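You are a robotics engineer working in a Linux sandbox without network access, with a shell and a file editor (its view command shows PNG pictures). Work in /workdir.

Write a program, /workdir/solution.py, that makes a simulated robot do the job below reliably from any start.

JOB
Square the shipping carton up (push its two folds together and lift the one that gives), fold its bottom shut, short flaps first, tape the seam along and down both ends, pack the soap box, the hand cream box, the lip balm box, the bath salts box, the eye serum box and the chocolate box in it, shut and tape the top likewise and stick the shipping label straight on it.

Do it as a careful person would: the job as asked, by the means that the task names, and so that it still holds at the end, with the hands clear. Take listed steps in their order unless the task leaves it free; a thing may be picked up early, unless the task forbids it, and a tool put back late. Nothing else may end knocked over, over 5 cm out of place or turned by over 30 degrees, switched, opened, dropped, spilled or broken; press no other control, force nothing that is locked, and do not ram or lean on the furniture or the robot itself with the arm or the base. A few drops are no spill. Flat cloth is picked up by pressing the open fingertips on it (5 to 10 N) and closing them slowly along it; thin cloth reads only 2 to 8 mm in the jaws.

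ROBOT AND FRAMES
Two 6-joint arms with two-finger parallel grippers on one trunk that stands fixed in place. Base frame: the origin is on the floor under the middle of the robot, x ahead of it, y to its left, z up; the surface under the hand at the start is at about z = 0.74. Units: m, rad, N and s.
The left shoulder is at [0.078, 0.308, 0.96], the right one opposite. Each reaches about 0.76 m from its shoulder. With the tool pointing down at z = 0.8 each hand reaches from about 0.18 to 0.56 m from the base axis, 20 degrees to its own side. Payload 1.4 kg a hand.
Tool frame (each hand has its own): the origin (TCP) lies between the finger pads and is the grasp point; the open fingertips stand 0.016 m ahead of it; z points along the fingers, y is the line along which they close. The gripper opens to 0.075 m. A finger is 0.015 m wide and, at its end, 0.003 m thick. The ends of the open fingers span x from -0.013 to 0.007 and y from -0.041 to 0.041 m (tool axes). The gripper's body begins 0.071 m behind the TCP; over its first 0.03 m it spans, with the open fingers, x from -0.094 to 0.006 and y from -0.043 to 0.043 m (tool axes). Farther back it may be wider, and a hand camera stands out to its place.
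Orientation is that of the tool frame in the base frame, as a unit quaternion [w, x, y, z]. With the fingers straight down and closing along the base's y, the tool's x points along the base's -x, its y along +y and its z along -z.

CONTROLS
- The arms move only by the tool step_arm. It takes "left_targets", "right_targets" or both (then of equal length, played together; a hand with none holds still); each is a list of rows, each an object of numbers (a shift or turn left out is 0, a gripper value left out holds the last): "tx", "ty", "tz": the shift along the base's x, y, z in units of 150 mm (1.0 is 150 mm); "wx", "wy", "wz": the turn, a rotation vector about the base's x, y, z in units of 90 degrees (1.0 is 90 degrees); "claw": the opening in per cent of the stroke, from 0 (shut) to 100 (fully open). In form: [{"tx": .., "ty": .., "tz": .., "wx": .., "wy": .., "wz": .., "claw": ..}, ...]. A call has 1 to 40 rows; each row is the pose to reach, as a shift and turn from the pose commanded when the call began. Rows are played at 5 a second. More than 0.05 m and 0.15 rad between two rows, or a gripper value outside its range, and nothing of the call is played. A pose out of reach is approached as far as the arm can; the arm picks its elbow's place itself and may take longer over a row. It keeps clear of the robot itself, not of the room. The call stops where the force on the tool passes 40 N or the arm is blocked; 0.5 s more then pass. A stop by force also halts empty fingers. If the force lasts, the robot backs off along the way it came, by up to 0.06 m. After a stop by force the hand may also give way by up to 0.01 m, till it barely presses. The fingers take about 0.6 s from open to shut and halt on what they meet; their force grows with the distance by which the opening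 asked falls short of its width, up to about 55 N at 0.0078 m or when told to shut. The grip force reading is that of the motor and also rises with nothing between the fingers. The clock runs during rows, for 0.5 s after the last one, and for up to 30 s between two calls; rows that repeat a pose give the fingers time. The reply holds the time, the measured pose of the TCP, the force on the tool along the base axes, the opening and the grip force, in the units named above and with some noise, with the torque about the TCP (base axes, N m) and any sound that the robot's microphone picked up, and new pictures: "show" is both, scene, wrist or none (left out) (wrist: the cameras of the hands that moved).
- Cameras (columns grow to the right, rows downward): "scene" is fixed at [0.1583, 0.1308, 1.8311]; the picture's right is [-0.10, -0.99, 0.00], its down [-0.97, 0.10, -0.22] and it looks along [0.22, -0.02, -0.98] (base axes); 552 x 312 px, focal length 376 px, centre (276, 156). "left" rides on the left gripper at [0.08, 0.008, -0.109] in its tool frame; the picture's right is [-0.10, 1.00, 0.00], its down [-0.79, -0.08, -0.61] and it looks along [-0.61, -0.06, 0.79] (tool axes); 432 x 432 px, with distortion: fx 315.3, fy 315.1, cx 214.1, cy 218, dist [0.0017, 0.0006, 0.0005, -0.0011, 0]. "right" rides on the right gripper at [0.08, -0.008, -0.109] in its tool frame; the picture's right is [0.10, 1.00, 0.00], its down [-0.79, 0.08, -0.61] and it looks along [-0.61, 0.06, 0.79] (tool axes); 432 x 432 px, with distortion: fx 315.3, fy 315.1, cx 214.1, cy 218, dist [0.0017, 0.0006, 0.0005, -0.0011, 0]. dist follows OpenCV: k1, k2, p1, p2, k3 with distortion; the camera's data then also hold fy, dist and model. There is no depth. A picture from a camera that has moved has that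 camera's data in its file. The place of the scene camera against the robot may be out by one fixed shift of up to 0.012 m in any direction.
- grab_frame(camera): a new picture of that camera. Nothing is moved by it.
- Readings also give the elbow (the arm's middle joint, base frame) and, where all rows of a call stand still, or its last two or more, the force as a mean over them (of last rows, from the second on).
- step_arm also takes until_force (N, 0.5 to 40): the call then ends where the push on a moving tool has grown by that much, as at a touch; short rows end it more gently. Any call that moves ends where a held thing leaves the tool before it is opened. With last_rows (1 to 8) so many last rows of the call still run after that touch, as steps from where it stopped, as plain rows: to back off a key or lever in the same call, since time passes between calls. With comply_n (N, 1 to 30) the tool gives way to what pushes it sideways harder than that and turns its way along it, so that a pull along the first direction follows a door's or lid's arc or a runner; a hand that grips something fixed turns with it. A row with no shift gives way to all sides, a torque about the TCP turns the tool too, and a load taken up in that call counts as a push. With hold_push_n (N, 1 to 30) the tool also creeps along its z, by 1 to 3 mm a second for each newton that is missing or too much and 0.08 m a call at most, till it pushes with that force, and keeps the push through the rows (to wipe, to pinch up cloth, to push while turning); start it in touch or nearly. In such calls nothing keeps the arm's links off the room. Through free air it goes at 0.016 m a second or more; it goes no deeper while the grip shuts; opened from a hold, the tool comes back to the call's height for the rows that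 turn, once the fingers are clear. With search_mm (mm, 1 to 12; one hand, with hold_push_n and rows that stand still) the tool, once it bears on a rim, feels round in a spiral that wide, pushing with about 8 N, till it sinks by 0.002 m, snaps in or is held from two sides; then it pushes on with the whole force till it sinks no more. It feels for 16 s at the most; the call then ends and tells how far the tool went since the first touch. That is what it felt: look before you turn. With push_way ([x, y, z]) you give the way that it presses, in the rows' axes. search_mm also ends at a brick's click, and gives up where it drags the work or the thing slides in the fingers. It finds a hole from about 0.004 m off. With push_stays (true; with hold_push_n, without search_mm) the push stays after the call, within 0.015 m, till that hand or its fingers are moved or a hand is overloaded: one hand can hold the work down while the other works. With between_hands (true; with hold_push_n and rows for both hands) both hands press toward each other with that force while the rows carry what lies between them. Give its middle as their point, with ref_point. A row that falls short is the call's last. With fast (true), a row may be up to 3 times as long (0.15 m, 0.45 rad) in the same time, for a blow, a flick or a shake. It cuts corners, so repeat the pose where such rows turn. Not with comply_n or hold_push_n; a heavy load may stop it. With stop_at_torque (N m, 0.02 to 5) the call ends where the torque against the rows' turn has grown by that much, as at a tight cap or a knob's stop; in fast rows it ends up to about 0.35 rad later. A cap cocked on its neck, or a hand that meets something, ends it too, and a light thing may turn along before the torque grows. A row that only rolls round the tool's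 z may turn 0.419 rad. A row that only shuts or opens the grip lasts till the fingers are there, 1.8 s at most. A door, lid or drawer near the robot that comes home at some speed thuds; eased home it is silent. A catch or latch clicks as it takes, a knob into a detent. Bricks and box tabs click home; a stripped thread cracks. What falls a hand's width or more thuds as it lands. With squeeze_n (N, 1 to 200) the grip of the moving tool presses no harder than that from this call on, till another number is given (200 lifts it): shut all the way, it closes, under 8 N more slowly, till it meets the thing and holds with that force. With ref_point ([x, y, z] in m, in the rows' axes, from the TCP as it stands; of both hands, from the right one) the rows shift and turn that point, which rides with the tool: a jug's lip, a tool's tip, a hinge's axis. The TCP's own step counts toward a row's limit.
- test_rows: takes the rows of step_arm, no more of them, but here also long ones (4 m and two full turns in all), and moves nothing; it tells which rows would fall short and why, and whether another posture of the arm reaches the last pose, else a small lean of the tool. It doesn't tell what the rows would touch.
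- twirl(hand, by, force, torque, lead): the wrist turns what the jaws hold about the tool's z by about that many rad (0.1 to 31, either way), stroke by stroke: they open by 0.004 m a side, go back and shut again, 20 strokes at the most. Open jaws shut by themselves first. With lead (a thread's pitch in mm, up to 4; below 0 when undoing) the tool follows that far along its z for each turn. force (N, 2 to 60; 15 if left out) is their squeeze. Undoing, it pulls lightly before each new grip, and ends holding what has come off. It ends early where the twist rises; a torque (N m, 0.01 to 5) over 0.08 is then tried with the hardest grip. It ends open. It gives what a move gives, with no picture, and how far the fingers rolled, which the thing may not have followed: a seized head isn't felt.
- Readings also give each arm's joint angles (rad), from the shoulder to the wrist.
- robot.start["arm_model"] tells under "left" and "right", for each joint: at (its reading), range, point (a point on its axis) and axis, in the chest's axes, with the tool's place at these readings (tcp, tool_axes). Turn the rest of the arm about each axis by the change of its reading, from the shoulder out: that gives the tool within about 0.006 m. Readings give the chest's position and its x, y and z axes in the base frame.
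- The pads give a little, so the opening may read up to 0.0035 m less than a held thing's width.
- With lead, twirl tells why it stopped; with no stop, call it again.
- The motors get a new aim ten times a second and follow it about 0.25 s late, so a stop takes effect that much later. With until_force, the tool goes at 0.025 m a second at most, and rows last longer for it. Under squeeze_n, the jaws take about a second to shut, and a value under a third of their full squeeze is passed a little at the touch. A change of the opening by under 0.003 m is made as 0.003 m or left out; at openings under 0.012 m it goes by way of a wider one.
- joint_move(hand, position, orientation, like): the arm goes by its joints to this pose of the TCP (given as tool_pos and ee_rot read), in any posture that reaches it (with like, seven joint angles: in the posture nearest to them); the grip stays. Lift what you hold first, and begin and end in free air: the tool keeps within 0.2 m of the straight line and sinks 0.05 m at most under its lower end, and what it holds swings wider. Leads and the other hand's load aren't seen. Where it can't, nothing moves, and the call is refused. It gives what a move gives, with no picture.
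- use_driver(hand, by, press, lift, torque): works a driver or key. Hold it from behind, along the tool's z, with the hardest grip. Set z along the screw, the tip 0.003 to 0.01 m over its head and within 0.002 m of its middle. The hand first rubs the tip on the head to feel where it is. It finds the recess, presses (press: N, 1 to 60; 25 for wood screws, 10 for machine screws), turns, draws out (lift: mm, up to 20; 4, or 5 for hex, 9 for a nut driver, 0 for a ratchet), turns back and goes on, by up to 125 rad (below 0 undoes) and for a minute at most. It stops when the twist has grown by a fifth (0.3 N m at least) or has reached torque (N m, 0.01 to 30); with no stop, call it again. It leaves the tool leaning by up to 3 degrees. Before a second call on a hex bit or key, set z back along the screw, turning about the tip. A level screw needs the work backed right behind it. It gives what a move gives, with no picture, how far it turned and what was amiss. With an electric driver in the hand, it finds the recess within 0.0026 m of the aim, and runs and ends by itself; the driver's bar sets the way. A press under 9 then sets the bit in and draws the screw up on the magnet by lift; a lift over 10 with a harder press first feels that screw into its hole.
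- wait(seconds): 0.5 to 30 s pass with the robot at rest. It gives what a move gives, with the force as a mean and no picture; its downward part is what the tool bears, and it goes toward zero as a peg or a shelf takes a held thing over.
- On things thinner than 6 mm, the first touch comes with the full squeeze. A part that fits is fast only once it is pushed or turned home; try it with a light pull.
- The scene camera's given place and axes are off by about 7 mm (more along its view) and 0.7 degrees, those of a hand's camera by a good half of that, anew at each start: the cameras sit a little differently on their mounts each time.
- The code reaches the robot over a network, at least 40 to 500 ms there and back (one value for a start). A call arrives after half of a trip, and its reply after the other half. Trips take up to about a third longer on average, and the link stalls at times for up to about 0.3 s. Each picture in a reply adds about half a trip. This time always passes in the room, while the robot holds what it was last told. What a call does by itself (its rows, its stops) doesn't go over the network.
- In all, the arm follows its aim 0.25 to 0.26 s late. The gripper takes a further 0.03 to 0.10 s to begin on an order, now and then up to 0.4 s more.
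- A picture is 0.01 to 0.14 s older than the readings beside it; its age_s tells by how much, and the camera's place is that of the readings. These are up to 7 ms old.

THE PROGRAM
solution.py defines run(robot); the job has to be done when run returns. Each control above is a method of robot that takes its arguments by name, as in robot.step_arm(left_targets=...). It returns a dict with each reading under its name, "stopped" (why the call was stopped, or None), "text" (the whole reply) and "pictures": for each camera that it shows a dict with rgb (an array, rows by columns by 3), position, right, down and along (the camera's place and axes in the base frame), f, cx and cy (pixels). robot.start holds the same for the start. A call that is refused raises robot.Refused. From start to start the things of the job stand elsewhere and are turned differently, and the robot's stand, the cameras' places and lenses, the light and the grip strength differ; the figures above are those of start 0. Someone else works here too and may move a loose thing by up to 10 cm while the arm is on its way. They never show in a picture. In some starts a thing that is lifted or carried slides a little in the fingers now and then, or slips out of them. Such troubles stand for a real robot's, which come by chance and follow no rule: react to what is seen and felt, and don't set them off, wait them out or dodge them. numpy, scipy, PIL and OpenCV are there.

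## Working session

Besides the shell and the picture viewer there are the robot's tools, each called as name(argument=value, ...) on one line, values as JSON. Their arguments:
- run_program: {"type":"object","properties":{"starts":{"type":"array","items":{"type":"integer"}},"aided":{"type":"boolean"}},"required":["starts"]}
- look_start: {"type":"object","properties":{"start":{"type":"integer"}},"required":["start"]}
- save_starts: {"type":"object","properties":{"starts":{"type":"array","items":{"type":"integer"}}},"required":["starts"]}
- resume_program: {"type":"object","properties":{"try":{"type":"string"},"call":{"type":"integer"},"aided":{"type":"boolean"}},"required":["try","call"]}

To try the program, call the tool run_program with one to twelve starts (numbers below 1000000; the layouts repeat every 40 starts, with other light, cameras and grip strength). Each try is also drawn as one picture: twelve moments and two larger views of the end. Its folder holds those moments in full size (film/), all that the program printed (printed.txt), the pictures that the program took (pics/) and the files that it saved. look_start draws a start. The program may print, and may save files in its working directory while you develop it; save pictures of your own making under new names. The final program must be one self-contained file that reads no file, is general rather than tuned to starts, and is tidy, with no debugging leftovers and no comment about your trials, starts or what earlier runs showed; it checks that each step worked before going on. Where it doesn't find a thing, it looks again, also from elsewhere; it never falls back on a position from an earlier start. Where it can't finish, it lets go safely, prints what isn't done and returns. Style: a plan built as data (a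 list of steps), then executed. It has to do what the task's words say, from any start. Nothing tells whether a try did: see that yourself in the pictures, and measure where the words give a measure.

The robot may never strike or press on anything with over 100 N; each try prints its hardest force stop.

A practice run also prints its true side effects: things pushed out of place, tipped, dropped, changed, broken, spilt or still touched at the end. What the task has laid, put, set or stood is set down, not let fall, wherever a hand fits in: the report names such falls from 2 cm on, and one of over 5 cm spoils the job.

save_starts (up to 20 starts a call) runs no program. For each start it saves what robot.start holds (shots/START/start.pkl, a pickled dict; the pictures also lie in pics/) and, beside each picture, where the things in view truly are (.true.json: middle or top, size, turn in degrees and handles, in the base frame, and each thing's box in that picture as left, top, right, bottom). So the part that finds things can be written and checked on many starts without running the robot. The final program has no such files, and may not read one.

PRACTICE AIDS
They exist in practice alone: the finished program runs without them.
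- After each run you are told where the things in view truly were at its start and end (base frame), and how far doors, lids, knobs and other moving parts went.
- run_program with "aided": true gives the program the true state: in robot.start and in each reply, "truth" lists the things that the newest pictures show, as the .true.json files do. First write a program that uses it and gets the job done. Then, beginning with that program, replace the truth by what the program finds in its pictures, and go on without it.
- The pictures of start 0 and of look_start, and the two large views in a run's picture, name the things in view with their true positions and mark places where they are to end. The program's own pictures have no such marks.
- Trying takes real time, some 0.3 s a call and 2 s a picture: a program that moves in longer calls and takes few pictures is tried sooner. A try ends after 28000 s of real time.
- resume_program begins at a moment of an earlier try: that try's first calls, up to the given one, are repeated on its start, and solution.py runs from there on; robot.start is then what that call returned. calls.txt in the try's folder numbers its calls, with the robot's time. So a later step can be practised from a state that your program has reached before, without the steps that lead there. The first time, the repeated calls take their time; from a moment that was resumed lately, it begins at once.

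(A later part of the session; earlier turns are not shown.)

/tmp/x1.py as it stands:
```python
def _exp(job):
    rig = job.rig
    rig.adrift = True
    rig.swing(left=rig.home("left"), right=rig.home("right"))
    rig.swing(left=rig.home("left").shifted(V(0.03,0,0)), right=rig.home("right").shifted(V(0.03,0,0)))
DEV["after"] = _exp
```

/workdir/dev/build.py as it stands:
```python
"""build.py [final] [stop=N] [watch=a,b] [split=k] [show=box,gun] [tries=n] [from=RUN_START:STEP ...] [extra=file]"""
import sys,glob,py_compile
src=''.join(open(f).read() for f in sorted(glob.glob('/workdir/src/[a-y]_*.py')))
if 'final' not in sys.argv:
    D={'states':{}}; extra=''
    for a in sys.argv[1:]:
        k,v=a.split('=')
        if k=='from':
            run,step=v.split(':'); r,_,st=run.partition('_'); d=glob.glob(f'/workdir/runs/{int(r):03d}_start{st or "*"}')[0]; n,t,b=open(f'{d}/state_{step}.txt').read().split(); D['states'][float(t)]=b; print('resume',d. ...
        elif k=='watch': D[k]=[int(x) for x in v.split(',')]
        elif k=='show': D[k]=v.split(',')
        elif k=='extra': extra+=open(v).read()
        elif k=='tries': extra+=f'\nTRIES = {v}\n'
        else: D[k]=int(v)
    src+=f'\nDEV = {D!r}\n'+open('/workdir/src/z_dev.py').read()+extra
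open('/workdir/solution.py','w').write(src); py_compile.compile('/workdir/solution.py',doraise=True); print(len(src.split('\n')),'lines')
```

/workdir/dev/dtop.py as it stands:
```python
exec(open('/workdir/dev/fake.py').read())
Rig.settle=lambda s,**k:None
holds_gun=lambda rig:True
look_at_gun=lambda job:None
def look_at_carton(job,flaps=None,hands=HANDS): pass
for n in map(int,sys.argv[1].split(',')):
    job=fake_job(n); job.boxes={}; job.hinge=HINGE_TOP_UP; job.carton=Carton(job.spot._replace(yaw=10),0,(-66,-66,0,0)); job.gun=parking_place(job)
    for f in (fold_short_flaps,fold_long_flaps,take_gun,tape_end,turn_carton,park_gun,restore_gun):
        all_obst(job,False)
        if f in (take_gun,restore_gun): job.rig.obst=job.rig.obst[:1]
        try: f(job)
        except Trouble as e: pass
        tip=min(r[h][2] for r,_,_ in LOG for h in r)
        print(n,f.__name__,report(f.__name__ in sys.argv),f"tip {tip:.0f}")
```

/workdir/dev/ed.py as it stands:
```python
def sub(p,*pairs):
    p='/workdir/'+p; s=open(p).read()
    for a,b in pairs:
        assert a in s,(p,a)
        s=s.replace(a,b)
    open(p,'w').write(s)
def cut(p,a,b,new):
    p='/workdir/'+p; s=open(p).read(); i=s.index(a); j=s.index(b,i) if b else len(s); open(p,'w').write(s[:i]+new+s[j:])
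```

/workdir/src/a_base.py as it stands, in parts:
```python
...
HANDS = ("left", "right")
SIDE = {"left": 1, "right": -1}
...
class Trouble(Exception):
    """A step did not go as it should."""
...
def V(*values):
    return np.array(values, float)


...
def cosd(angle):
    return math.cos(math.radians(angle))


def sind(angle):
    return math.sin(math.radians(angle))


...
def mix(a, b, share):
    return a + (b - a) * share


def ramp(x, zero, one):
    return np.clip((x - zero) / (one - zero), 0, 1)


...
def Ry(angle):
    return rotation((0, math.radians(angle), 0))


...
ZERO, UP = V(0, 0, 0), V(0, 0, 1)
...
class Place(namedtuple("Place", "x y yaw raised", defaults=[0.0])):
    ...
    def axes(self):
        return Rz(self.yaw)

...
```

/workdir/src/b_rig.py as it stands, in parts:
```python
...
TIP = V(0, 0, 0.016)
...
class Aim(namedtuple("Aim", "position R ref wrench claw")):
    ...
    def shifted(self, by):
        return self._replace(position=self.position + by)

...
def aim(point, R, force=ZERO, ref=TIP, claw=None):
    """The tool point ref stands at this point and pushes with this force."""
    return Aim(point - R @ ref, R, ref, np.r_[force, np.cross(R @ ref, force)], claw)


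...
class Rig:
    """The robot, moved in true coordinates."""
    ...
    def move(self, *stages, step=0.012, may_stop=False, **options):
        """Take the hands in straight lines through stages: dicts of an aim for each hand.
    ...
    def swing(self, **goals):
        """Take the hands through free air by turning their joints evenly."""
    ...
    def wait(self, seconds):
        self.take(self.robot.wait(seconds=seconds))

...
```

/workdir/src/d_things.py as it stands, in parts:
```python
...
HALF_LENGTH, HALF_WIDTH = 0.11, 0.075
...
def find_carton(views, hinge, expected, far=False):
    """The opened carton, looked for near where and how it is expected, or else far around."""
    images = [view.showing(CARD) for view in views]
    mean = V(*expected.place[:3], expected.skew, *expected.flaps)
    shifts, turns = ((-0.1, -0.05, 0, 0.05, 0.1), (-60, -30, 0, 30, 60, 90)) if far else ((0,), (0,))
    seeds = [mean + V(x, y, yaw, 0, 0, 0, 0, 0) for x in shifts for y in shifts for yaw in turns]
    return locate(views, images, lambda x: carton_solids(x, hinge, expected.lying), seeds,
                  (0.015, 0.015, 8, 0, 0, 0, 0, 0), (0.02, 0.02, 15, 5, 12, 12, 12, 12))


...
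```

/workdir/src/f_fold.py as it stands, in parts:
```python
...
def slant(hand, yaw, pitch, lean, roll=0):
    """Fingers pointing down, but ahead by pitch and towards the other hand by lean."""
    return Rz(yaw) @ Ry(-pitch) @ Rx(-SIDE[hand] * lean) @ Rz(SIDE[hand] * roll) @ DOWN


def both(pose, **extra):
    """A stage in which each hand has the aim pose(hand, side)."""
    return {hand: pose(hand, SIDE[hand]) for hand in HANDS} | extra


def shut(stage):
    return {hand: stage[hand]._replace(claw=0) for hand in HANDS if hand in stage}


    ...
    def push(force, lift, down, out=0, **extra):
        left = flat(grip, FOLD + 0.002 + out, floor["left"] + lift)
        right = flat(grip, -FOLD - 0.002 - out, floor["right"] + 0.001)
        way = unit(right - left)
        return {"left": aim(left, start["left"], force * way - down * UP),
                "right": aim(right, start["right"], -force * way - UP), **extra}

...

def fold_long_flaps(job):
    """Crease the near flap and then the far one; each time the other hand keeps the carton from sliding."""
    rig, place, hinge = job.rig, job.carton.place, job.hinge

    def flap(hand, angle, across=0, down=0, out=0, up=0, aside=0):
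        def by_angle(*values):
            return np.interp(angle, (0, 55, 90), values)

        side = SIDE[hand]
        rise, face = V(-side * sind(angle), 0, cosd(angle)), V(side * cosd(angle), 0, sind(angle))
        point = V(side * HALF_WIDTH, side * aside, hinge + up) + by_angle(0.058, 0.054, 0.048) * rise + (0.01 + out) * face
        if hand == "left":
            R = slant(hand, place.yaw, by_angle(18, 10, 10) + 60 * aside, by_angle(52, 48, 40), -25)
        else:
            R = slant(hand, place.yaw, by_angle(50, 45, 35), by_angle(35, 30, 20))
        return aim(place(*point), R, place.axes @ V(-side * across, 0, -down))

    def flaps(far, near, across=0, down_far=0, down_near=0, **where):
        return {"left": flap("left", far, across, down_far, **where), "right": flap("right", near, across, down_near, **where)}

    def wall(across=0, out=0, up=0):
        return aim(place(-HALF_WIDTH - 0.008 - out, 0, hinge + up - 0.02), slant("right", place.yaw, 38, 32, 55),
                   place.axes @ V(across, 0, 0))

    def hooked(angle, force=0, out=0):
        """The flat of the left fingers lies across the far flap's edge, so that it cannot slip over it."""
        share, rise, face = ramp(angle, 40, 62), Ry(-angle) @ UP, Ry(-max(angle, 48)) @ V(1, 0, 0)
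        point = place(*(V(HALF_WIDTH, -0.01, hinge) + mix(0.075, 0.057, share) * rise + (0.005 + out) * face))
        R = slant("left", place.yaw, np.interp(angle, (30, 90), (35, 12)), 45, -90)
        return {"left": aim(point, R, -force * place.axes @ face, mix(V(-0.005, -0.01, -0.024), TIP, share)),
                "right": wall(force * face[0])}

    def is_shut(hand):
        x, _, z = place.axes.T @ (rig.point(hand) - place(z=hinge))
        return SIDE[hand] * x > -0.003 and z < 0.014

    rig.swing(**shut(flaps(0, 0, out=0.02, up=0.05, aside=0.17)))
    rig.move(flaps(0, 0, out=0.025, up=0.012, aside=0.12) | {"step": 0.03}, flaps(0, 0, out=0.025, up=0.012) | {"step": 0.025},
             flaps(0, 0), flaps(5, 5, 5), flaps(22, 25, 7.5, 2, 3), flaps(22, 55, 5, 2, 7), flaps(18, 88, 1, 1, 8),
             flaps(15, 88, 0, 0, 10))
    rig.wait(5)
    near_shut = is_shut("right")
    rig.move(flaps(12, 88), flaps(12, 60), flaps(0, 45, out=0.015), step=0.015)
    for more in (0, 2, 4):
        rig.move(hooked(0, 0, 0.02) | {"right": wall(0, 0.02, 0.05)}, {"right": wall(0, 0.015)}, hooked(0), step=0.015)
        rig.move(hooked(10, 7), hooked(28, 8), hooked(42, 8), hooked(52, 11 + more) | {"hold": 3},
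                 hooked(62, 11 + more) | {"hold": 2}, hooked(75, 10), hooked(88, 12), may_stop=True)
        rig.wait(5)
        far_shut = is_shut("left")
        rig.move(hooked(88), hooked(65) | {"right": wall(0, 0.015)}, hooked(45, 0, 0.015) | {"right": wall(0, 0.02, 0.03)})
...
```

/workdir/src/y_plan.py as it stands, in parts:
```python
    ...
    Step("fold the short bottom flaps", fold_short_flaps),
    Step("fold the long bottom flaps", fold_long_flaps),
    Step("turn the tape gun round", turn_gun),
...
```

```bash
cd /workdir; cp src/f_fold.py dev/f_fold_sequential.py.bak; python3 - <<'E'
exec(open('dev/ed.py').read())
cut('src/f_fold.py','def fold_long_flaps',None,'''def fold_long_flaps(job):
    """Crease both long flaps at once.  They catch on the short flaps' edges, and slide over these under a steady push."""
    rig, place, hinge = job.rig, job.carton.place, job.hinge

    def pressed(angle, force=0, out=0, up=0, aside=0, **extra):
        def by_angle(*values):
            return np.interp(angle, (0, 55, 90), values)

        def pose(hand, side):
            rise, face = V(-side * sind(angle), 0, cosd(angle)), V(side * cosd(angle), 0, sind(angle))
            point = V(side * HALF_WIDTH, side * (aside + by_angle(0, 0, 0.012)), hinge + up)
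            if hand == "left":
                R = slant(hand, place.yaw, by_angle(18, 10, 10) + 60 * aside, by_angle(52, 48, 45), -25)
            else:
                R = slant(hand, place.yaw, by_angle(45, 42, 30), by_angle(35, 35, 40), 15)
            return aim(place(*point + by_angle(0.057, 0.053, 0.048) * rise + (0.01 + out) * face), R, -force * place.axes @ face)
        return both(pose, **extra)

    def height():
        return max(rig.point(hand)[2] for hand in HANDS) - hinge

    def apart():
        return (rig.point("left") - rig.point("right")) @ place.axes[:, 0]

    rig.swing(**shut(pressed(0, out=0.02, up=0.05, aside=0.17)))
    rig.move(pressed(0, out=0.025, up=0.012, aside=0.12, step=0.03), pressed(0, out=0.025, up=0.012, step=0.025),
             pressed(0), pressed(5, 5), pressed(22, 8), pressed(30, 8))
    for force in (10, 11, 12, 12, 12, 13, 13, 14, 14, 14, 14, 14):
        if apart() < 0.1:
            break
        rig.move(pressed(30, force, hold=3))
    if apart() < 0.1:
        rig.move(pressed(45, 9), pressed(55, 10, hold=2), pressed(65, 10), pressed(77, 10), pressed(88, 11))
        rig.wait(5)
    reached = height()
    rig.move(pressed(88 if reached < 0.02 else 30), pressed(45, out=0.015), pressed(45, out=0.02, up=0.04, aside=0.12, step=0.03))
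    look_at_carton(job, (85, 85, 50, 50))
    if reached > 0.014:
        raise Trouble("a long flap did not go down")


''')
E
python3 dev/dtop.py 13 fold_long_flaps | head -22;  python3 dev/build.py from=82:24 stop=25 tries=1 watch=24 split=2 extra=/tmp/x1.py
```

```text
13 fold_short_flaps l give  0 miss  0 body  43 | r give  0 miss  0 body  57 | hands 111 tip 66
    9 rows l: give  0 miss  0 tip 199 body 107 dq 0.05 | r: give  0 miss  0 tip 157 body  64 dq 0.09 | hands 332
   16 rows l: give  0 miss  0 tip 147 body 157 dq 0.08 | r: give  1 miss  0 tip 112 body  15 dq 0.10 | hands 97
    4 rows l: give  0 miss  0 tip 147 body 158 dq 0.00 | r: give  0 miss  0 tip 147 body  41 dq 0.00 | hands 88
    4 rows l: give  0 miss  0 tip 147 body 158 dq 0.00 | r: give  0 miss  0 tip 147 body  41 dq 0.00 | hands 88
    4 rows l: give  0 miss  0 tip 147 body 158 dq 0.00 | r: give  0 miss  0 tip 147 body  41 dq 0.00 | hands 88
    4 rows l: give  0 miss  0 tip 147 body 158 dq 0.00 | r: give  0 miss  0 tip 147 body  41 dq 0.00 | hands 88
    4 rows l: give  0 miss  0 tip 147 body 158 dq 0.00 | r: give  0 miss  0 tip 147 body  41 dq 0.00 | hands 88
    4 rows l: give  0 miss  0 tip 147 body 158 dq 0.00 | r: give  0 miss  0 tip 147 body  41 dq 0.00 | hands 88
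    4 rows l: give  0 miss  0 tip 147 body 158 dq 0.00 | r: give  0 miss  0 tip 147 body  41 dq 0.00 | hands 88
    4 rows l: give  0 miss  0 tip 147 body 158 dq 0.00 | r: give  0 miss  0 tip 147 body  41 dq 0.00 | hands 88
    4 rows l: give  0 miss  0 tip 147 body 158 dq 0.00 | r: give  0 miss  0 tip 147 body  41 dq 0.00 | hands 88
    4 rows l: give  0 miss  0 tip 147 body 158 dq 0.00 | r: give  0 miss  0 tip 147 body  41 dq 0.00 | hands 88
    4 rows l: give  0 miss  0 tip 147 body 158 dq 0.00 | r: give  0 miss  0 tip 147 body  41 dq 0.00 | hands 88
    4 rows l: give  0 miss  0 tip 147 body 158 dq 0.00 | r: give  0 miss  0 tip 147 body  41 dq 0.00 | hands 88
   10 rows l: give  0 miss  0 tip 147 body 158 dq 0.08 | r: give  0 miss  0 tip 147 body  41 dq 0.08 | hands 87
13 fold_long_flaps l give  0 miss  0 body 107 | r give  1 miss  0 body  15 | hands 87 tip 112
13 take_gun l give  0 miss  0 body 999 | r give  3 miss  0 body  28 | hands 246 tip 2
13 tape_end l give  0 miss  0 body 121 | r give  1 miss  0 body  78 | hands 41 tip 9
13 turn_carton l give 25 miss  0 body   9 | r give  6 miss  0 body  75 | hands 99 tip 20
13 park_gun l give  0 miss  0 body  75 | r give  3 miss  0 body  28 | hands 267 tip 0
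13 restore_gun l give  0 miss  0 body 999 | r give  0 miss  0 body  32 | hands 255 tip 0
resume 082_start13 call 268
1717 lines
```

```bash
cd /workdir; python3 - <<'E'
exec(open('dev/ed.py').read())
sub('src/f_fold.py',('apart() < 0.1:','apart() < 0.092:'),('* rise + (0.01 + out) * face), R, -force','* rise + (0.005 + out) * face), R, -force'),
('''    rig.swing(**shut(pressed(0, out=0.02, up=0.05, aside=0.17)))
    rig.move(pressed(0, out=0.025, up=0.012, aside=0.12, step=0.03), pressed(0, out=0.025, up=0.012, step=0.025),
             pressed(0), pressed(5, 5), pressed(22, 8), pressed(30, 8))''','''    rig.swing(**shut(pressed(0, out=0.025, up=0.05, aside=0.17)))
    rig.move(pressed(0, out=0.03, up=0.012, aside=0.12, step=0.03), pressed(0, out=0.03, up=0.012, step=0.025),
             pressed(0, out=0.005), pressed(3, 5), pressed(18, 8), pressed(28, 8))'''),('pressed(30, force, hold=3)','pressed(28, force, hold=3)'),
('pressed(45, out=0.015), pressed(45, out=0.02, up','pressed(45, out=0.02), pressed(45, out=0.025, up'))
E
python3 dev/build.py from=82:24 stop=25 tries=1 watch=24 split=2 extra=/tmp/x1.py
```

```text
resume 082_start13 call 268
1717 lines
```

resume_program(try="082_start13", call=268, aided=true)

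```text
start 13: the program ran to its end; ended at 677 s after 31 calls; force stops 0; side effects: none; picture: runs/083_start13/film.png
truly, at the start (base frame, m): shipping carton middle [0.485, 0.11, 0.742], turned -90.0 degrees; soap box middle [0.39, 0.31, 0.754], turned -86.0 degrees; shipping carton inside top [0.443, 0.11, 0.818], turned -90.0 degrees; hand cream box middle [0.39, 0.405, 0.755], turned -95.0 degrees; lip balm box middle [0.512, 0.31, 0.752], turned -93.0 degrees; bath salts box middle [0.512, 0.405, 0.756], turned -84.0 degrees; eye serum box middle [0.634, 0.31, 0.756], turned -88.0 degrees; chocolate box middle [0.634, 0.405, 0.751], turned -94.0 degrees; shipping label middle [0.47, -0.41, 0.815], turned -90.0 degrees; shipping carton back bottom flap middle [0.399, -0.04, 0.751], turned to 0.0 degrees (shut 90.0, open 0.0); shipping carton front bottom flap middle [0.399, 0.11, 0.742], turned to 0.0 degrees (shut 90.0, open 0.0); shipping carton left bottom flap middle [0.403, 0.145, 0.748], turned to 0.0 degrees (shut 90.0, open 0.0); shipping carton back wall middle [0.485, -0.04, 0.751], turned to 178.0 degrees (shut 90.0, open 0.0); shipping carton left wall middle [0.485, 0.145, 0.748], turned to 2.0 degrees (shut 90.0, open 0.0); shipping carton back top flap middle [0.571, -0.04, 0.751], turned to 0.0 degrees (shut 90.0, open 0.0); shipping carton front top flap middle [0.571, 0.11, 0.742], turned to 0.0 degrees (shut 90.0, open 0.0)
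truly, at the end (base frame, m): shipping carton middle [0.36, 0.037, 0.79], turned 104.0 degrees; soap box middle [0.454, 0.108, 0.761], turned -166.0 degrees; hand cream box middle [0.483, 0.016, 0.762], turned -161.0 degrees; lip balm box middle [0.475, 0.07, 0.788], turned -163.0 degrees; chocolate box middle [0.417, 0.053, 0.79], turned -78.0 degrees; shipping label middle [0.47, -0.41, 0.815], turned -90.0 degrees; shipping carton front top flap middle [0.384, 0.043, 0.867], turned to 40.1 degrees (shut 90.0, open 0.0); shipping carton right top flap middle [0.417, 0.127, 0.837], turned to 85.9 degrees (shut 90.0, open 0.0); blue tape gun middle [0.358, -0.255, 0.769], turned -79.0 degrees; shipping carton right wall middle [0.408, 0.164, 0.79], turned to 89.9 degrees (shut 90.0, open 0.0); shipping carton back top flap middle [0.497, 0.07, 0.874], turned to 19.4 degrees (shut 90.0, open 0.0); shipping carton left top flap middle [0.452, -0.017, 0.837], turned to 86.0 degrees (shut 90.0, open 0.0); shipping carton left wall middle [0.461, -0.054, 0.79], turned to 89.9 degrees (shut 90.0, open 0.0); shipping carton back wall middle [0.509, 0.073, 0.79], turned to 90.1 degrees (shut 90.0, open 0.0); label feeder middle [0.496, -0.41, 0.777], turned -90.0 degrees
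truly, parts that move: shipping carton back bottom flap turns from 90 (shut) to 0 (open) degrees: 0 at the start, 0 to 90 on the way, 90 at the end; shipping carton front bottom flap turns from 90 (shut) to 0 (open) degrees: 0 at the start, 0 to 90.2 on the way, 90 at the end; shipping carton left bottom flap turns from 90 (shut) to 0 (open) degrees: 0 at the start, 0 to 89.8 on the way, 89.7 at the end; shipping carton back wall turns from 90 (shut) to 0 (open) degrees: 178 at the start, 89.1 to 178 on the way, 90.1 at the end; shipping carton left wall turns from 90 (shut) to 0 (open) degrees: 2 at the start, 2 to 90.9 on the way, 89.9 at the end; shipping carton back top flap turns from 90 (shut) to 0 (open) degrees: 0 at the start, -1.5 to 27.7 on the way, 19.4 at the end; shipping carton front top flap turns from 90 (shut) to 0 (open) degrees: 0 at the start, 0 to 72.1 on the way, 40.1 at the end; shipping carton right top flap turns from 90 (shut) to 0 (open) degrees: -64.5 at the start, -64.5 to 135.2 on the way, 85.9 at the end
ok 295 670
```

```bash
cd /workdir; cat > dev/t.sh <<'E'
#!/bin/bash
# t.sh RUN [first line] [count]: compact trace
for d in /workdir/runs/$(printf %03d $1)_start*; do sed 's/label\[[^]]*\] y[-0-9.]* t0//; s/ in\[[^]]*\]//; s/ [BLR]w[89][0-9.]*//g; s/ op0//g; s/ op75//g' $d/trace.txt | ( [ -z "$B" ] && sed 's/ [FLRB]b[-0-9.]*//g' || sed 's/ [FLRB]t[-0-9.]*//g' ) | grep -v "^    fit" | cut -c1-${W:-190} | tail -n +${2:-1} | head -${3:-60}; done
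E
chmod +x dev/t.sh; dev/t.sh 83
```

```text
==== 24 fold the long top flaps
[269] t=642 | l [0.484 0.245 0.949] e[-3 -1  2] r0 F[2 1 2] | r [ 0.338 -0.126  0.946] e[ 0 -1 -1] r0 F[1 2 0] 
[270] t=644 | l [0.516 0.078 0.91 ] e[-5 -2  1] r0 F[-3  0 -0] | r [0.302 0.04  0.906] e[-2 -3 -3] r0 F[-1 -1 -0] 
[271] scene t=644 C[0.338, 0.044, 0.79] y100 t90 Bt-1.5 Ft1.1 Lt81.5 Rt81.6
[272] t=646 | l [0.484 0.072 0.896] e[-4 -2 -1] r2 F[ 8  2 -1] | r [0.344 0.045 0.904] e[ 7 -3  7] r3 F[-5 -2 -1] 
[273] scene t=646 C[0.338, 0.044, 0.79] y100 t90 Bt12.6 Ft9.5 Lt81.5 Rt81.6
[274] t=647 | l [0.469 0.073 0.89 ] e[ 4  3 -1] r0 F[8 0 4] | r [0.359 0.046 0.9  ] e[-0 -6  9] r1 F[-12  -7   7] 
[275] scene t=647 C[0.337, 0.042, 0.79] y100 t90 Bt21.1 Ft22.4 Lt82.2 Rt82.4
[276] t=649 | l [0.466 0.072 0.889] e[ 1  2 -2] r0 F[9 3 5] | r [0.362 0.047 0.899] e[ 3 -5  8] r1 F[-10  -5   6] 
[277] scene t=649 C[0.337, 0.042, 0.79] y100 t90 Bt23.9 Ft24.7 Lt83 Rt83.2
[278] t=650 | l [0.462 0.071 0.888] e[-3  1 -3] r1 F[10  1  3] | r [0.366 0.047 0.897] e[ 6 -5  6] r2 F[-9 -3  5] 
[279] scene t=650 C[0.337, 0.042, 0.79] y100 t90 Bt27.7 Ft28 Lt83.9 Rt84
[280] t=652 | l [0.395 0.063 0.868] e[-70  -7 -23] r17 F[ 1 -0  1] | r [0.391 0.041 0.896] e[ 32 -11   5] r7 F[-4 -1  2] 
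[281] scene t=652 C[0.357, 0.032, 0.79] y105 t90 Bt26.4 Ft32.4 Lt84.9 Rt84.9
[282] t=654 | l [0.411 0.07  0.856] e[-36   3 -19] r8 F[-2  2  8] | r [0.4   0.046 0.886] e[22 -9 11] r6 F[-6 -3 10] 
[283] scene t=654 C[0.359, 0.034, 0.79] y105 t90 Bt20.4 Ft42.7 Lt86.2 Rt86.2
[284] t=655 | l [0.425 0.074 0.853] e[-14   1  -3] r3 F[-3  2 12] | r [0.403 0.047 0.864] e[17 -2  7] r4 F[-1 -0 10] 
[285] scene t=655 C[0.359, 0.034, 0.79] y105 t90 Bt13.7 Ft60.2 Lt87.7 Rt87.7
[286] t=656 | l [0.433 0.076 0.85 ] e[-4 -0  3] r3 F[-5  2 14] | r [0.397 0.044 0.851] e[10 -2  4] r3 F[1 2 9] 
[287] scene t=656 C[0.359, 0.034, 0.79] y105 t90 Bt9.4 Ft70.7 Lt88.5 Rt88.5
[289] t=664 | l [0.465 0.069 0.897] e[-1 -1  2] r0 F[ 1 -1 -1] | r [0.36  0.05  0.893] e[ 2 -2 -3] r1 F[2 0 0] 
[290] scene t=664 C[0.36, 0.037, 0.79] y104 t90 Bt19.4 Ft40.1 Lt86 Rt85.9
[291] t=665 | l [0.451 0.187 0.936] e[ 1 -2 -3] r1 F[-1 -0 -0] | r [ 0.376 -0.065  0.938] e[ 1  2 -2] r1 F[-0  0 -1] 
[292] scene t=665 C[0.36, 0.037, 0.79] y104 t90 Bt19.4 Ft40.1 Lt86 Rt85.9
[293] t=670 | l [0.269 0.174 1.038] e[ 1 -3  2] r1 F[ 0  0 -1] | r [ 0.26  -0.064  1.024] e[-0 -0 -2] r1 F[ 2  1 -0] 
[294] left t=670 C[0.36, 0.037, 0.79] y104 t90 Bt19.4 Ft40.1 Lt86 Rt85.9
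[295] right t=670 C[0.36, 0.037, 0.79] y104 t90 Bt19.4 Ft40.1 Lt86 Rt85.9
PRINT ok 295 670
[296] t=674 | l [0.181 0.23  1.062] e[-0 -1 -1] r0 F[ 0 -1  0] | r [ 0.185 -0.232  1.06 ] e[ 1  1 -1] r0 F[-0  0 -0] 
[299] t=677 | l [0.211 0.232 1.062] e[-0  1 -1] r0 F[-1  0 -2] | r [ 0.21  -0.232  1.061] e[-3  1 -1] r0 F[-1 -1 -2] 
```

```bash
cd /workdir; grep -A8 "^\[295\]" runs/083_start13/trace.txt | grep fit; tail -4 runs/083_start13/calls.txt | cut -c1-200; python3 - <<'E'
exec(open('dev/ed.py').read())
sub('src/f_fold.py',('''pressed(18, 8), pressed(28, 8))
    for force in (10, 11, 12, 12, 12, 13, 13, 14, 14, 14, 14, 14):
        if apart() < 0.092:
            break
        rig.move(pressed(28, force, hold=3))
    if apart() < 0.092:
        rig.move(pressed(45, 9), pressed(55, 10, hold=2), pressed(65, 10), pressed(77, 10), pressed(88, 11))
        rig.wait(5)
    reached = height()
    rig.move(pressed(88 if reached < 0.02 else 30), pressed(45, out=0.02), pressed(45, out=0.025, up=0.04, aside=0.12, step=0.03))
    look_at_carton(job, (85, 85, 50, 50))
    if reached > 0.014:
        raise Trouble("a long flap did not go down")
''','''pressed(18, 7), pressed(30, 7.5))
    for force in np.arange(8.5, 13, 0.4):
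        rig.move(pressed(42, force, hold=4))
        if (rig.point("left") - rig.point("right")) @ place.axes[:, 0] < 0.088:
            rig.move(pressed(55, 10, hold=2), pressed(65, 10), pressed(77, 10), pressed(88, 11))
            rig.wait(5)
            rig.move(pressed(88), pressed(60))
            break
    rig.move(pressed(35, out=0.02), pressed(35, out=0.025, up=0.04, aside=0.12, step=0.03))


def long_flaps_creased(job):
    look_at_carton(job, (85, 85, 50, 50))
    return min(job.carton.flaps[2:]) > 42
'''),('''    def height():
        return max(rig.point(hand)[2] for hand in HANDS) - hinge

    def apart():
        return (rig.point("left") - rig.point("right")) @ place.axes[:, 0]

''',''))
sub('src/y_plan.py',(', fold_long_flaps)',', fold_long_flaps, long_flaps_creased)'))
E
python3 dev/build.py from=82:24 stop=25 tries=1 watch=24 split=2
```

```text
    fit [ 0.434  0.058 13.422 -2.389 86.045 85.058 50.    43.46 ] share 0.48 n 142
    fit [ 0.447  0.063 22.69  -5.062 85.183 82.751 45.131 14.958] share 0.31 n 86
    fit [ 0.434  0.057 13.573 -2.235 86.404 85.075 22.778 43.246] share 0.82 n 207
    fit [ 0.434  0.058 13.447 -2.779 86.08  85.08  22.8   12.17 ] share 0.75 n 203
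296 674.4 s step_arm
297 675.2 s joint_move
298 676.0 s joint_move
299 677.0 s step_arm
resume 082_start13 call 268
1706 lines
```

resume_program(try="082_start13", call=268, aided=true)

```text
start 13: the program ran to its end; ended at 673 s after 26 calls; force stops 0; side effects: none; picture: runs/084_start13/film.png
truly, at the start (base frame, m): shipping carton middle [0.485, 0.11, 0.742], turned -90.0 degrees; soap box middle [0.39, 0.31, 0.754], turned -86.0 degrees; shipping carton inside top [0.443, 0.11, 0.818], turned -90.0 degrees; hand cream box middle [0.39, 0.405, 0.755], turned -95.0 degrees; lip balm box middle [0.512, 0.31, 0.752], turned -93.0 degrees; bath salts box middle [0.512, 0.405, 0.756], turned -84.0 degrees; eye serum box middle [0.634, 0.31, 0.756], turned -88.0 degrees; chocolate box middle [0.634, 0.405, 0.751], turned -94.0 degrees; shipping label middle [0.47, -0.41, 0.815], turned -90.0 degrees; shipping carton back bottom flap middle [0.399, -0.04, 0.751], turned to 0.0 degrees (shut 90.0, open 0.0); shipping carton front bottom flap middle [0.399, 0.11, 0.742], turned to 0.0 degrees (shut 90.0, open 0.0); shipping carton left bottom flap middle [0.403, 0.145, 0.748], turned to 0.0 degrees (shut 90.0, open 0.0); shipping carton back wall middle [0.485, -0.04, 0.751], turned to 178.0 degrees (shut 90.0, open 0.0); shipping carton left wall middle [0.485, 0.145, 0.748], turned to 2.0 degrees (shut 90.0, open 0.0); shipping carton back top flap middle [0.571, -0.04, 0.751], turned to 0.0 degrees (shut 90.0, open 0.0); shipping carton front top flap middle [0.571, 0.11, 0.742], turned to 0.0 degrees (shut 90.0, open 0.0)
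truly, at the end (base frame, m): shipping carton middle [0.381, 0.044, 0.79], turned 105.0 degrees; soap box middle [0.472, 0.117, 0.761], turned -165.0 degrees; hand cream box middle [0.503, 0.026, 0.762], turned -160.0 degrees; lip balm box middle [0.493, 0.08, 0.788], turned -161.0 degrees; bath salts box middle [0.44, 0.014, 0.763], turned -163.0 degrees; chocolate box middle [0.437, 0.061, 0.79], turned -77.0 degrees; shipping label middle [0.47, -0.41, 0.815], turned -90.0 degrees; shipping carton front top flap middle [0.394, 0.048, 0.873], turned to 22.0 degrees (shut 90.0, open 0.0); shipping carton right top flap middle [0.436, 0.135, 0.838], turned to 84.3 degrees (shut 90.0, open 0.0); shipping carton left top flap middle [0.474, -0.008, 0.838], turned to 84.4 degrees (shut 90.0, open 0.0); shipping carton right wall middle [0.426, 0.172, 0.79], turned to 89.9 degrees (shut 90.0, open 0.0); shipping carton back top flap middle [0.511, 0.079, 0.871], turned to 29.3 degrees (shut 90.0, open 0.0); shipping carton left wall middle [0.484, -0.044, 0.79], turned to 89.9 degrees (shut 90.0, open 0.0); shipping carton back wall middle [0.529, 0.083, 0.79], turned to 90.1 degrees (shut 90.0, open 0.0); shipping carton left bottom flap middle [0.474, -0.008, 0.745], turned to 89.7 degrees (shut 90.0, open 0.0); shipping carton front bottom flap middle [0.417, 0.054, 0.742], turned to 90.0 degrees (shut 90.0, open 0.0)
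truly, parts that move: shipping carton back bottom flap turns from 90 (shut) to 0 (open) degrees: 0 at the start, 0 to 0 on the way, 0 at the end; shipping carton front bottom flap turns from 90 (shut) to 0 (open) degrees: 0 at the start, 0 to 90 on the way, 90 at the end; shipping carton left bottom flap turns from 90 (shut) to 0 (open) degrees: 0 at the start, 0 to 89.7 on the way, 89.7 at the end; shipping carton back wall turns from 90 (shut) to 0 (open) degrees: 178 at the start, 89.1 to 178 on the way, 90.1 at the end; shipping carton left wall turns from 90 (shut) to 0 (open) degrees: 2 at the start, 2 to 90.9 on the way, 89.9 at the end; shipping carton back top flap turns from 90 (shut) to 0 (open) degrees: 0 at the start, -1.5 to 57.2 on the way, 29.3 at the end; shipping carton front top flap turns from 90 (shut) to 0 (open) degrees: 0 at the start, 0 to 45.7 on the way, 22 at the end; shipping carton right top flap turns from 90 (shut) to 0 (open) degrees: 81.6 at the start, 81.6 to 87.5 on the way, 84.3 at the end
fold the long top flaps: its check failed
FAILED 24 fold the long top flaps
```

```bash
cd /workdir; dev/t.sh 84 5; grep fit runs/084_start13/trace.txt
```

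```text
[272] t=646 | l [0.483 0.072 0.896] e[-6 -2 -1] r2 F[5 1 1] | r [0.343 0.045 0.903] e[ 7 -3  6] r3 F[-5 -1 -1] 
[273] scene t=646 C[0.337, 0.043, 0.79] y100 t90 Bt12.5 Ft9.5 Lt81.5 Rt81.6
[274] t=647 | l [0.47  0.073 0.89 ] e[6 3 0] r1 F[8 3 5] | r [0.359 0.046 0.897] e[-2 -6  7] r0 F[-12  -7  10] 
[275] scene t=647 C[0.337, 0.042, 0.79] y100 t90 Bt21.2 Ft22.3 Lt82.2 Rt82.4
[276] t=649 | l [0.468 0.075 0.888] e[13  7  5] r3 F[8 3 7] | r [0.364 0.051 0.895] e[-6 -3 11] r1 F[-10  -8  12] 
[277] scene t=649 C[0.339, 0.047, 0.79] y100 t90 Bt25 Ft26.4 Lt83.3 Rt83.5
[278] t=650 | l [0.436 0.069 0.878] e[-18   1  -6] r4 F[4 0 4] | r [0.375 0.053 0.888] e[ 5 -1  4] r1 F[-5 -0  4] 
[279] scene t=650 C[0.339, 0.047, 0.79] y100 t90 Bt57.2 Ft38.5 Lt87.5 Rt87.5
[280] t=652 | l [0.405 0.067 0.855] e[-37  -2 -11] r8 F[0 0 9] | r [0.384 0.053 0.88 ] e[ 1  1 14] r1 F[-10  -7  14] 
[281] scene t=652 C[0.343, 0.045, 0.79] y100 t90 Bt57.2 Ft44.8 Lt87.5 Rt87.5
[282] t=654 | l [0.409 0.069 0.854] e[-28  -8   7] r6 F[-1 -1 14] | r [0.379 0.055 0.876] e[-9 10 30] r5 F[-6 -4 14] 
[283] scene t=654 C[0.349, 0.046, 0.79] y101 t90 Bt55.7 Ft45.7 Lt87.4 Rt87.4
[285] t=661 | l [0.443 0.066 0.871] e[-1 -2  0] r0 F[-2 -0 -1] | r [0.381 0.052 0.87 ] e[-0 -1 -0] r1 F[ 1 -0 -0] 
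[286] scene t=661 C[0.381, 0.044, 0.79] y105 t90 Bt29.3 Ft22 Lt84.4 Rt84.3
[287] t=664 | l [0.458 0.188 0.938] e[-1 -3 -4] r1 F[-1 -1 -1] | r [ 0.365 -0.07   0.943] e[-0 -1  1] r0 F[ 1  1 -0] 
[288] scene t=664 C[0.381, 0.044, 0.79] y105 t90 Bt29.3 Ft22 Lt84.4 Rt84.3
[289] t=668 | l [0.268 0.174 1.038] e[-1 -2  1] r1 F[ 2 -0  0] | r [ 0.261 -0.064  1.025] e[ 1 -1 -2] r0 F[ 0 -2 -2] 
[290] left t=668 C[0.381, 0.044, 0.79] y105 t90 Bt29.3 Ft22 Lt84.4 Rt84.3
[291] right t=668 C[0.381, 0.044, 0.79] y105 t90 Bt29.3 Ft22 Lt84.4 Rt84.3
[292] t=673 | l [0.368 0.216 1.008] e[-1  0  1] r1 F[-1 -0 -1] | r [ 0.341 -0.082  1.007] e[1 1 0] r0 F[-3 -2 -2] 
[293] left t=673 C[0.381, 0.044, 0.79] y105 t90 Bt29.3 Ft22 Lt84.4 Rt84.3
[294] right t=673 C[0.381, 0.044, 0.79] y105 t90 Bt29.3 Ft22 Lt84.4 Rt84.3
PRINT fold the long top flaps: its check failed
PRINT FAILED 24 fold the long top flaps
    fit [ 0.455  0.064 14.76  -2.002 85.796 84.42  49.852 49.237] share 0.43 n 113
    fit [ 0.455  0.064 14.79  -2.06  86.065 84.465 47.829 18.144] share 0.49 n 134
    fit [ 0.453  0.072 14.806  4.672 84.99  86.692 15.843 49.281] share 0.49 n 124
    fit [ 0.455  0.064 14.796 -1.97  86.135 85.092 14.605 18.146] share 0.55 n 133
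    fit [ 0.453  0.07  14.727  2.064 85.54  85.836 50.001 49.008] share 0.42 n 119
    fit [ 0.455  0.064 14.792 -2.023 86.089 84.754 50.022 18.144] share 0.48 n 132
    fit [ 0.453  0.07  14.782  2.714 85.049 85.445 17.441 49.313] share 0.52 n 131
    fit [ 0.455  0.064 14.795 -1.977 86.123 85.092 14.604 18.153] share 0.55 n 133
    fit [ 0.455  0.064 14.989 -2.76  87.554 83.638 50.646 29.337] share 0.55 n 340
    fit [ 0.455  0.063 15.109 -2.2   83.901 83.353 44.535 20.806] share 0.62 n 384
    fit [ 0.453  0.068 14.946  1.136 82.542 85.296 32.739 25.628] share 0.69 n 416
    fit [ 0.455  0.063 15.079 -2.213 83.925 85.135 14.906 20.911] share 0.58 n 339
```

```bash
cd /workdir
cp dev/f_fold_sequential.py.bak src/f_fold.py; python3 - <<'E'
exec(open('dev/ed.py').read())
cut('src/f_fold.py','def fold_long_flaps',None,'''def fold_long_flaps(job):
    """Crease the near flap and then the far one; each time the other hand keeps the carton from sliding.

    On its way down a long flap catches on the short flaps' edges, and slides over them under a steady push.
    """
    rig, place, hinge = job.rig, job.carton.place, job.hinge

    def flap(hand, angle, force, out, up, aside):
        side = SIDE[hand]
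        rise, face = V(-side * sind(angle), 0, cosd(angle)), V(side * cosd(angle), 0, sind(angle))
        point = V(side * HALF_WIDTH, side * aside, hinge + up) + (0.005 + out) * face
        if hand == "left":
            return aim(place(*point + 0.052 * rise), slant(hand, place.yaw, 14 + 60 * aside, 52, -25), -force * place.axes @ face)
        lever, pitch, lean = (np.interp(angle, (0, 55, 90), values) for values in ((0.057, 0.053, 0.048), (45, 42, 33), (35, 32, 22)))
        return aim(place(*point + lever * rise), slant(hand, place.yaw, pitch, lean, 10), -force * place.axes @ face)

    def flaps(far, near, far_force=0, near_force=0, out=0, up=0, aside=0, **extra):
        return {"left": flap("left", far, far_force, out, up, aside), "right": flap("right", near, near_force, out, up, aside), **extra}

    def wall(across=0, out=0, up=0):
        return aim(place(-HALF_WIDTH - 0.008 - out, 0, hinge + up - 0.02), slant("right", place.yaw, 38, 32, 55),
                   place.axes @ V(across, 0, 0))

    def hooked(angle, force=0, out=0, **extra):
        """The flat of the left fingers lies across the far flap's edge, so that it cannot slip over it."""
        share, rise, face = ramp(angle, 40, 62), Ry(-angle) @ UP, Ry(-max(angle, 48)) @ V(1, 0, 0)
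        point = place(*(V(HALF_WIDTH, -0.01, hinge) + mix(0.075, 0.057, share) * rise + (0.005 + out) * face))
        R = slant("left", place.yaw, np.interp(angle, (30, 90), (35, 12)), 45, -90)
        return {"left": aim(point, R, -force * place.axes @ face, mix(V(-0.005, -0.01, -0.024), TIP, share)),
                "right": wall(force * face[0]), **extra}

    def tip(hand):
        return place.axes.T @ (rig.point(hand) - place(z=hinge))

    def is_shut(hand):
        return SIDE[hand] * tip(hand)[0] > -0.003 and tip(hand)[2] < 0.014

    rig.swing(**shut(flaps(0, 0, out=0.025, up=0.05, aside=0.17)))
    rig.move(flaps(0, 0, out=0.03, up=0.012, aside=0.12, step=0.03), flaps(0, 0, out=0.03, up=0.012, step=0.025),
             flaps(0, 0, out=0.005), flaps(3, 3, 5, 5), flaps(15, 18, 7, 7), flaps(20, 30, 7.5, 7.5))
    near_shut = False
    for force in np.arange(8.5, 13, 0.4):
        rig.move(flaps(20, 42, 7.5, force, hold=4))
        if tip("left")[0] - tip("right")[0] < 0.097:
            rig.move(flaps(20, 55, 5.5, 10, hold=2), flaps(18, 70, 3.5, 10), flaps(15, 88, 0.5, 11))
            rig.wait(5)
            near_shut = is_shut("right")
            rig.move(flaps(12, 88), flaps(10, 60), step=0.015)
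            break
    rig.move(flaps(0, 35, out=0.02))
    for more in (0, 2, 4):
        rig.move(hooked(0, 0, 0.02, right=wall(0, 0.02, 0.05)), {"right": wall(0, 0.015)}, hooked(0), step=0.015)
        rig.move(hooked(10, 7), hooked(28, 8), hooked(42, 8), hooked(52, 11 + more, hold=3), hooked(62, 11 + more, hold=2),
                 hooked(75, 10), hooked(88, 12), may_stop=True)
        rig.wait(5)
        far_shut = is_shut("left")
        rig.move(hooked(88), hooked(65, right=wall(0, 0.015)), hooked(45, 0, 0.015, right=wall(0, 0.02, 0.03)))
        if far_shut or rig.adrift:
            break
    rig.move({"left": hooked(45, 0, 0.03)["left"].shifted(V(0, 0.12, 0.04)), "right": wall(0, 0.03, 0.1)}, step=0.03)
    look_at_carton(job, (85, 85, 50, 50))
    if not (near_shut and far_shut):
        raise Trouble("a long flap did not go down")


''')
sub('src/y_plan.py',(', fold_long_flaps, long_flaps_creased)',', fold_long_flaps)'))
sub('src/d_things.py',('(0.015, 0.015, 8, 0, 0, 0, 0, 0)','(0.015, 0.015, 8, 0, 0, 0, 16, 16)'))
E
python3 dev/build.py from=82:24 stop=25 tries=1 watch=24 split=3
```

```text
resume 082_start13 call 268
1735 lines
```

resume_program(try="082_start13", call=268, aided=true)

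```text
start 13: the program ran to its end; ended at 697 s after 39 calls; force stops 0; side effects: none; picture: runs/085_start13/film.png
truly, at the start (base frame, m): shipping carton middle [0.485, 0.11, 0.742], turned -90.0 degrees; soap box middle [0.39, 0.31, 0.754], turned -86.0 degrees; shipping carton inside top [0.443, 0.11, 0.818], turned -90.0 degrees; hand cream box middle [0.39, 0.405, 0.755], turned -95.0 degrees; lip balm box middle [0.512, 0.31, 0.752], turned -93.0 degrees; bath salts box middle [0.512, 0.405, 0.756], turned -84.0 degrees; eye serum box middle [0.634, 0.31, 0.756], turned -88.0 degrees; chocolate box middle [0.634, 0.405, 0.751], turned -94.0 degrees; shipping label middle [0.47, -0.41, 0.815], turned -90.0 degrees; shipping carton back bottom flap middle [0.399, -0.04, 0.751], turned to 0.0 degrees (shut 90.0, open 0.0); shipping carton front bottom flap middle [0.399, 0.11, 0.742], turned to 0.0 degrees (shut 90.0, open 0.0); shipping carton left bottom flap middle [0.403, 0.145, 0.748], turned to 0.0 degrees (shut 90.0, open 0.0); shipping carton back wall middle [0.485, -0.04, 0.751], turned to 178.0 degrees (shut 90.0, open 0.0); shipping carton left wall middle [0.485, 0.145, 0.748], turned to 2.0 degrees (shut 90.0, open 0.0); shipping carton back top flap middle [0.571, -0.04, 0.751], turned to 0.0 degrees (shut 90.0, open 0.0); shipping carton front top flap middle [0.571, 0.11, 0.742], turned to 0.0 degrees (shut 90.0, open 0.0)
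truly, at the end (base frame, m): shipping carton middle [0.342, 0.041, 0.79], turned 106.0 degrees; hand cream box middle [0.466, 0.025, 0.762], turned -159.0 degrees; lip balm box middle [0.456, 0.079, 0.788], turned -160.0 degrees; bath salts box middle [0.402, 0.012, 0.763], turned -163.0 degrees; chocolate box middle [0.399, 0.06, 0.79], turned -76.0 degrees; shipping label middle [0.47, -0.41, 0.815], turned -90.0 degrees; shipping carton right top flap middle [0.396, 0.133, 0.836], turned to 87.1 degrees (shut 90.0, open 0.0); shipping carton front top flap middle [0.371, 0.049, 0.862], turned to 51.9 degrees (shut 90.0, open 0.0); shipping carton left top flap middle [0.436, -0.009, 0.836], turned to 87.2 degrees (shut 90.0, open 0.0); shipping carton back top flap middle [0.461, 0.075, 0.861], turned to 52.2 degrees (shut 90.0, open 0.0); shipping carton right wall middle [0.385, 0.17, 0.79], turned to 90.0 degrees (shut 90.0, open 0.0); shipping carton left wall middle [0.447, -0.045, 0.79], turned to 90.0 degrees (shut 90.0, open 0.0); shipping carton back wall middle [0.49, 0.083, 0.79], turned to 90.0 degrees (shut 90.0, open 0.0); shipping carton left bottom flap middle [0.436, -0.009, 0.745], turned to 89.7 degrees (shut 90.0, open 0.0); blue tape gun middle [0.358, -0.255, 0.769], turned -79.0 degrees; label feeder middle [0.496, -0.41, 0.777], turned -90.0 degrees
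truly, parts that move: shipping carton back bottom flap turns from 90 (shut) to 0 (open) degrees: 0 at the start, 0 to 0 on the way, 0 at the end; shipping carton front bottom flap turns from 90 (shut) to 0 (open) degrees: 0 at the start, 0 to 0 on the way, 0 at the end; shipping carton left bottom flap turns from 90 (shut) to 0 (open) degrees: 0 at the start, 0 to 89.7 on the way, 89.7 at the end; shipping carton back wall turns from 90 (shut) to 0 (open) degrees: 178 at the start, 89.1 to 178 on the way, 90 at the end; shipping carton left wall turns from 90 (shut) to 0 (open) degrees: 2 at the start, 2 to 90.9 on the way, 90 at the end; shipping carton back top flap turns from 90 (shut) to 0 (open) degrees: 0 at the start, -1.5 to 90.3 on the way, 52.2 at the end; shipping carton front top flap turns from 90 (shut) to 0 (open) degrees: 0 at the start, 0 to 90.3 on the way, 51.9 at the end; shipping carton right top flap turns from 90 (shut) to 0 (open) degrees: 81.6 at the start, 81.6 to 90 on the way, 87.1 at the end
ok 307 696
```

```bash
cd /workdir; dev/t.sh 85 3; grep fit runs/085_start13/trace.txt
```

```text
[270] t=645 | l [0.501 0.076 0.894] e[5 0 2] r1 F[ 4 -0  1] | r [0.326 0.045 0.895] e[-2 -1 -2] r1 F[-1 -2 -1] GIVE3 
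[271] scene t=645 C[0.338, 0.044, 0.79] y100 t90 Bt2.1 Ft1.1 Lt81.5 Rt81.6
[272] t=647 | l [0.472 0.074 0.888] e[-2  2 -3] r1 F[8 1 2] | r [0.357 0.049 0.898] e[-4 -4  8] r0 F[-10  -4   4] 
[273] scene t=647 C[0.337, 0.043, 0.79] y101 t90 Bt20.3 Ft21.4 Lt82 Rt82.3
[274] t=648 | l [0.473 0.074 0.888] e[ 0  3 -3] r1 F[8 2 3] | r [0.363 0.052 0.894] e[-7 -2 11] r2 F[-10  -6  11] 
[275] scene t=648 C[0.339, 0.047, 0.79] y100 t90 Bt21.8 Ft25.2 Lt82.9 Rt83.3
[276] t=650 | l [0.473 0.074 0.888] e[-1  3 -3] r1 F[7 2 2] | r [0.373 0.054 0.89 ] e[ 2 -0  6] r2 F[-4  1  4] 
[277] scene t=650 C[0.339, 0.047, 0.79] y99 t90 Bt22.1 Ft34.9 Lt85.2 Rt85.3
[278] t=652 | l [0.472 0.074 0.887] e[-1  3 -4] r1 F[7 2 3] | r [0.375 0.054 0.887] e[5 0 4] r2 F[-5  1  3] 
[279] scene t=652 C[0.339, 0.047, 0.79] y100 t90 Bt22.5 Ft38.1 Lt85.6 Rt85.8
[280] t=654 | l [0.472 0.074 0.887] e[-2  3 -4] r1 F[6 2 1] | r [0.377 0.054 0.885] e[7 0 2] r2 F[-5 -0  3] 
[281] scene t=654 C[0.339, 0.046, 0.79] y100 t90 Bt22.9 Ft40.5 Lt85.9 Rt86.1
[282] t=656 | l [0.481 0.075 0.893] e[3 3 1] r1 F[-2  1 -1] | r [0.383 0.053 0.839] e[-3 -3 -8] r1 F[1 0 9] 
[283] scene t=656 C[0.333, 0.04, 0.79] y101 t90 Bt12.4 Ft90.3 Lt90 Rt90
[285] t=663 | l [0.484 0.073 0.894] e[1 0 1] r1 F[-1 -0  1] | r [0.381 0.056 0.871] e[1 1 0] r0 F[ 1  0 -0] 
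[286] scene t=663 C[0.333, 0.04, 0.79] y101 t90 Bt10.5 Ft60.3 Lt87.7 Rt87.8
[287] t=665 | l [0.508 0.076 0.893] e[-2 -2  1] r0 F[-4  0 -0] | r [0.35  0.048 0.896] e[ 1 -2 -3] r0 F[ 1  1 -0] 
[288] scene t=665 C[0.333, 0.04, 0.79] y101 t90 Bt10.3 Ft51.8 Lt87.1 Rt87.1
[289] t=669 | l [0.49  0.065 0.918] e[-2  1 -0] r1 F[ 4 -1 -0] | r [0.326 0.045 0.822] e[-5 -2  2] r2 F[-2 -2  3] GIVE11 
[290] scene t=669 C[0.336, 0.041, 0.79] y102 t90 Bt10.3 Ft51.7 Lt87 Rt87.1
[291] t=671 | l [0.44  0.06  0.889] e[-3  4 -9] r2 F[4 3 3] | r [0.337 0.043 0.822] e[ 7 -4  2] r2 F[-5 -3 -0] 
[292] scene t=671 C[0.342, 0.04, 0.79] y105 t90 Bt47.7 Ft51.6 Lt87 Rt87.1
[293] t=674 | l [0.422 0.057 0.848] e[-13   2 -12] r3 F[ 4 -2  9] | r [0.336 0.046 0.822] e[ 5 -2  2] r1 F[-2 -0 -1] 
[294] scene t=674 C[0.342, 0.041, 0.79] y106 t90 Bt83.3 Ft49.4 Lt89.3 Rt89.3
[295] t=675 | l [0.426 0.059 0.839] e[-6  5 -8] r2 F[0 0 9] | r [0.334 0.047 0.822] e[ 3 -0  2] r1 F[-0  1 -1] 
[296] scene t=675 C[0.342, 0.041, 0.79] y106 t90 Bt90.3 Ft52.1 Lt90 Rt90
[298] t=683 | l [0.448 0.058 0.905] e[-3  0  0] r1 F[-2  1 -2] | r [0.312 0.044 0.852] e[ 1 -0  2] r0 F[ 1  0 -1] GIVE11 
[299] scene t=683 C[0.342, 0.041, 0.79] y106 t90 Bt52.2 Ft51.9 Lt87.2 Rt87.1
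[300] t=685 | l [0.461 0.178 0.954] e[-1 -2 -2] r1 F[ 0 -0 -1] | r [0.3   0.041 0.917] e[-1 -1 -3] r0 F[ 0  0 -0] 
[301] scene t=685 C[0.342, 0.041, 0.79] y106 t90 Bt52.2 Ft51.9 Lt87.2 Rt87.1
[302] t=691 | l [0.269 0.174 1.038] e[ 0 -2  2] r0 F[ 0 -0  1] | r [ 0.26  -0.064  1.025] e[-0 -0 -2] r1 F[ 0 -1 -1] 
[303] left t=691 C[0.342, 0.041, 0.79] y106 t90 Bt52.2 Ft51.9 Lt87.2 Rt87.1
[304] right t=691 C[0.342, 0.041, 0.79] y106 t90 Bt52.2 Ft51.9 Lt87.2 Rt87.1
[305] t=696 | l [0.366 0.215 1.008] e[-2 -1  2] r1 F[ 2 -1  1] | r [ 0.34  -0.084  1.007] e[-0 -1  0] r1 F[-1 -1 -1] 
[306] left t=696 C[0.342, 0.041, 0.79] y106 t90 Bt52.2 Ft51.9 Lt87.2 Rt87.1
[307] right t=696 C[0.342, 0.041, 0.79] y106 t90 Bt52.2 Ft51.9 Lt87.2 Rt87.1
PRINT ok 307 696
    fit [ 0.414  0.066 15.786  1.35  86.281 85.34  99.86  55.64 ] share 0.53 n 148
    fit [ 0.414  0.066 15.785  1.349 86.278 85.34  99.859 55.636] share 0.53 n 148
    fit [ 0.414  0.066 15.793  1.345 92.205 85.27  96.09  55.503] share 0.56 n 159
    fit [ 0.414  0.066 15.834  1.315 91.715 85.216 96.293 55.643] share 0.56 n 158
    fit [ 0.414  0.066 15.786  1.35  86.281 85.34  99.86  55.64 ] share 0.53 n 148
    fit [ 0.414  0.066 15.785  1.349 86.278 85.34  99.859 55.636] share 0.53 n 148
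    fit [ 0.414  0.066 15.793  1.345 92.205 85.27  96.09  55.503] share 0.56 n 159
    fit [ 0.414  0.066 15.834  1.315 91.715 85.216 96.293 55.643] share 0.56 n 158
    fit [ 0.412  0.061 13.943 -0.344 87.242 87.704 53.839 60.839] share 0.64 n 416
    fit [ 0.416  0.062 15.687 -2.389 86.858 85.091 54.185 55.299] share 0.61 n 391
    fit [ 0.416  0.062 15.762 -2.362 87.207 85.233 99.681 55.275] share 0.62 n 373
    fit [ 0.416  0.062 15.79  -2.356 88.052 85.201 99.834 55.215] share 0.63 n 381
```

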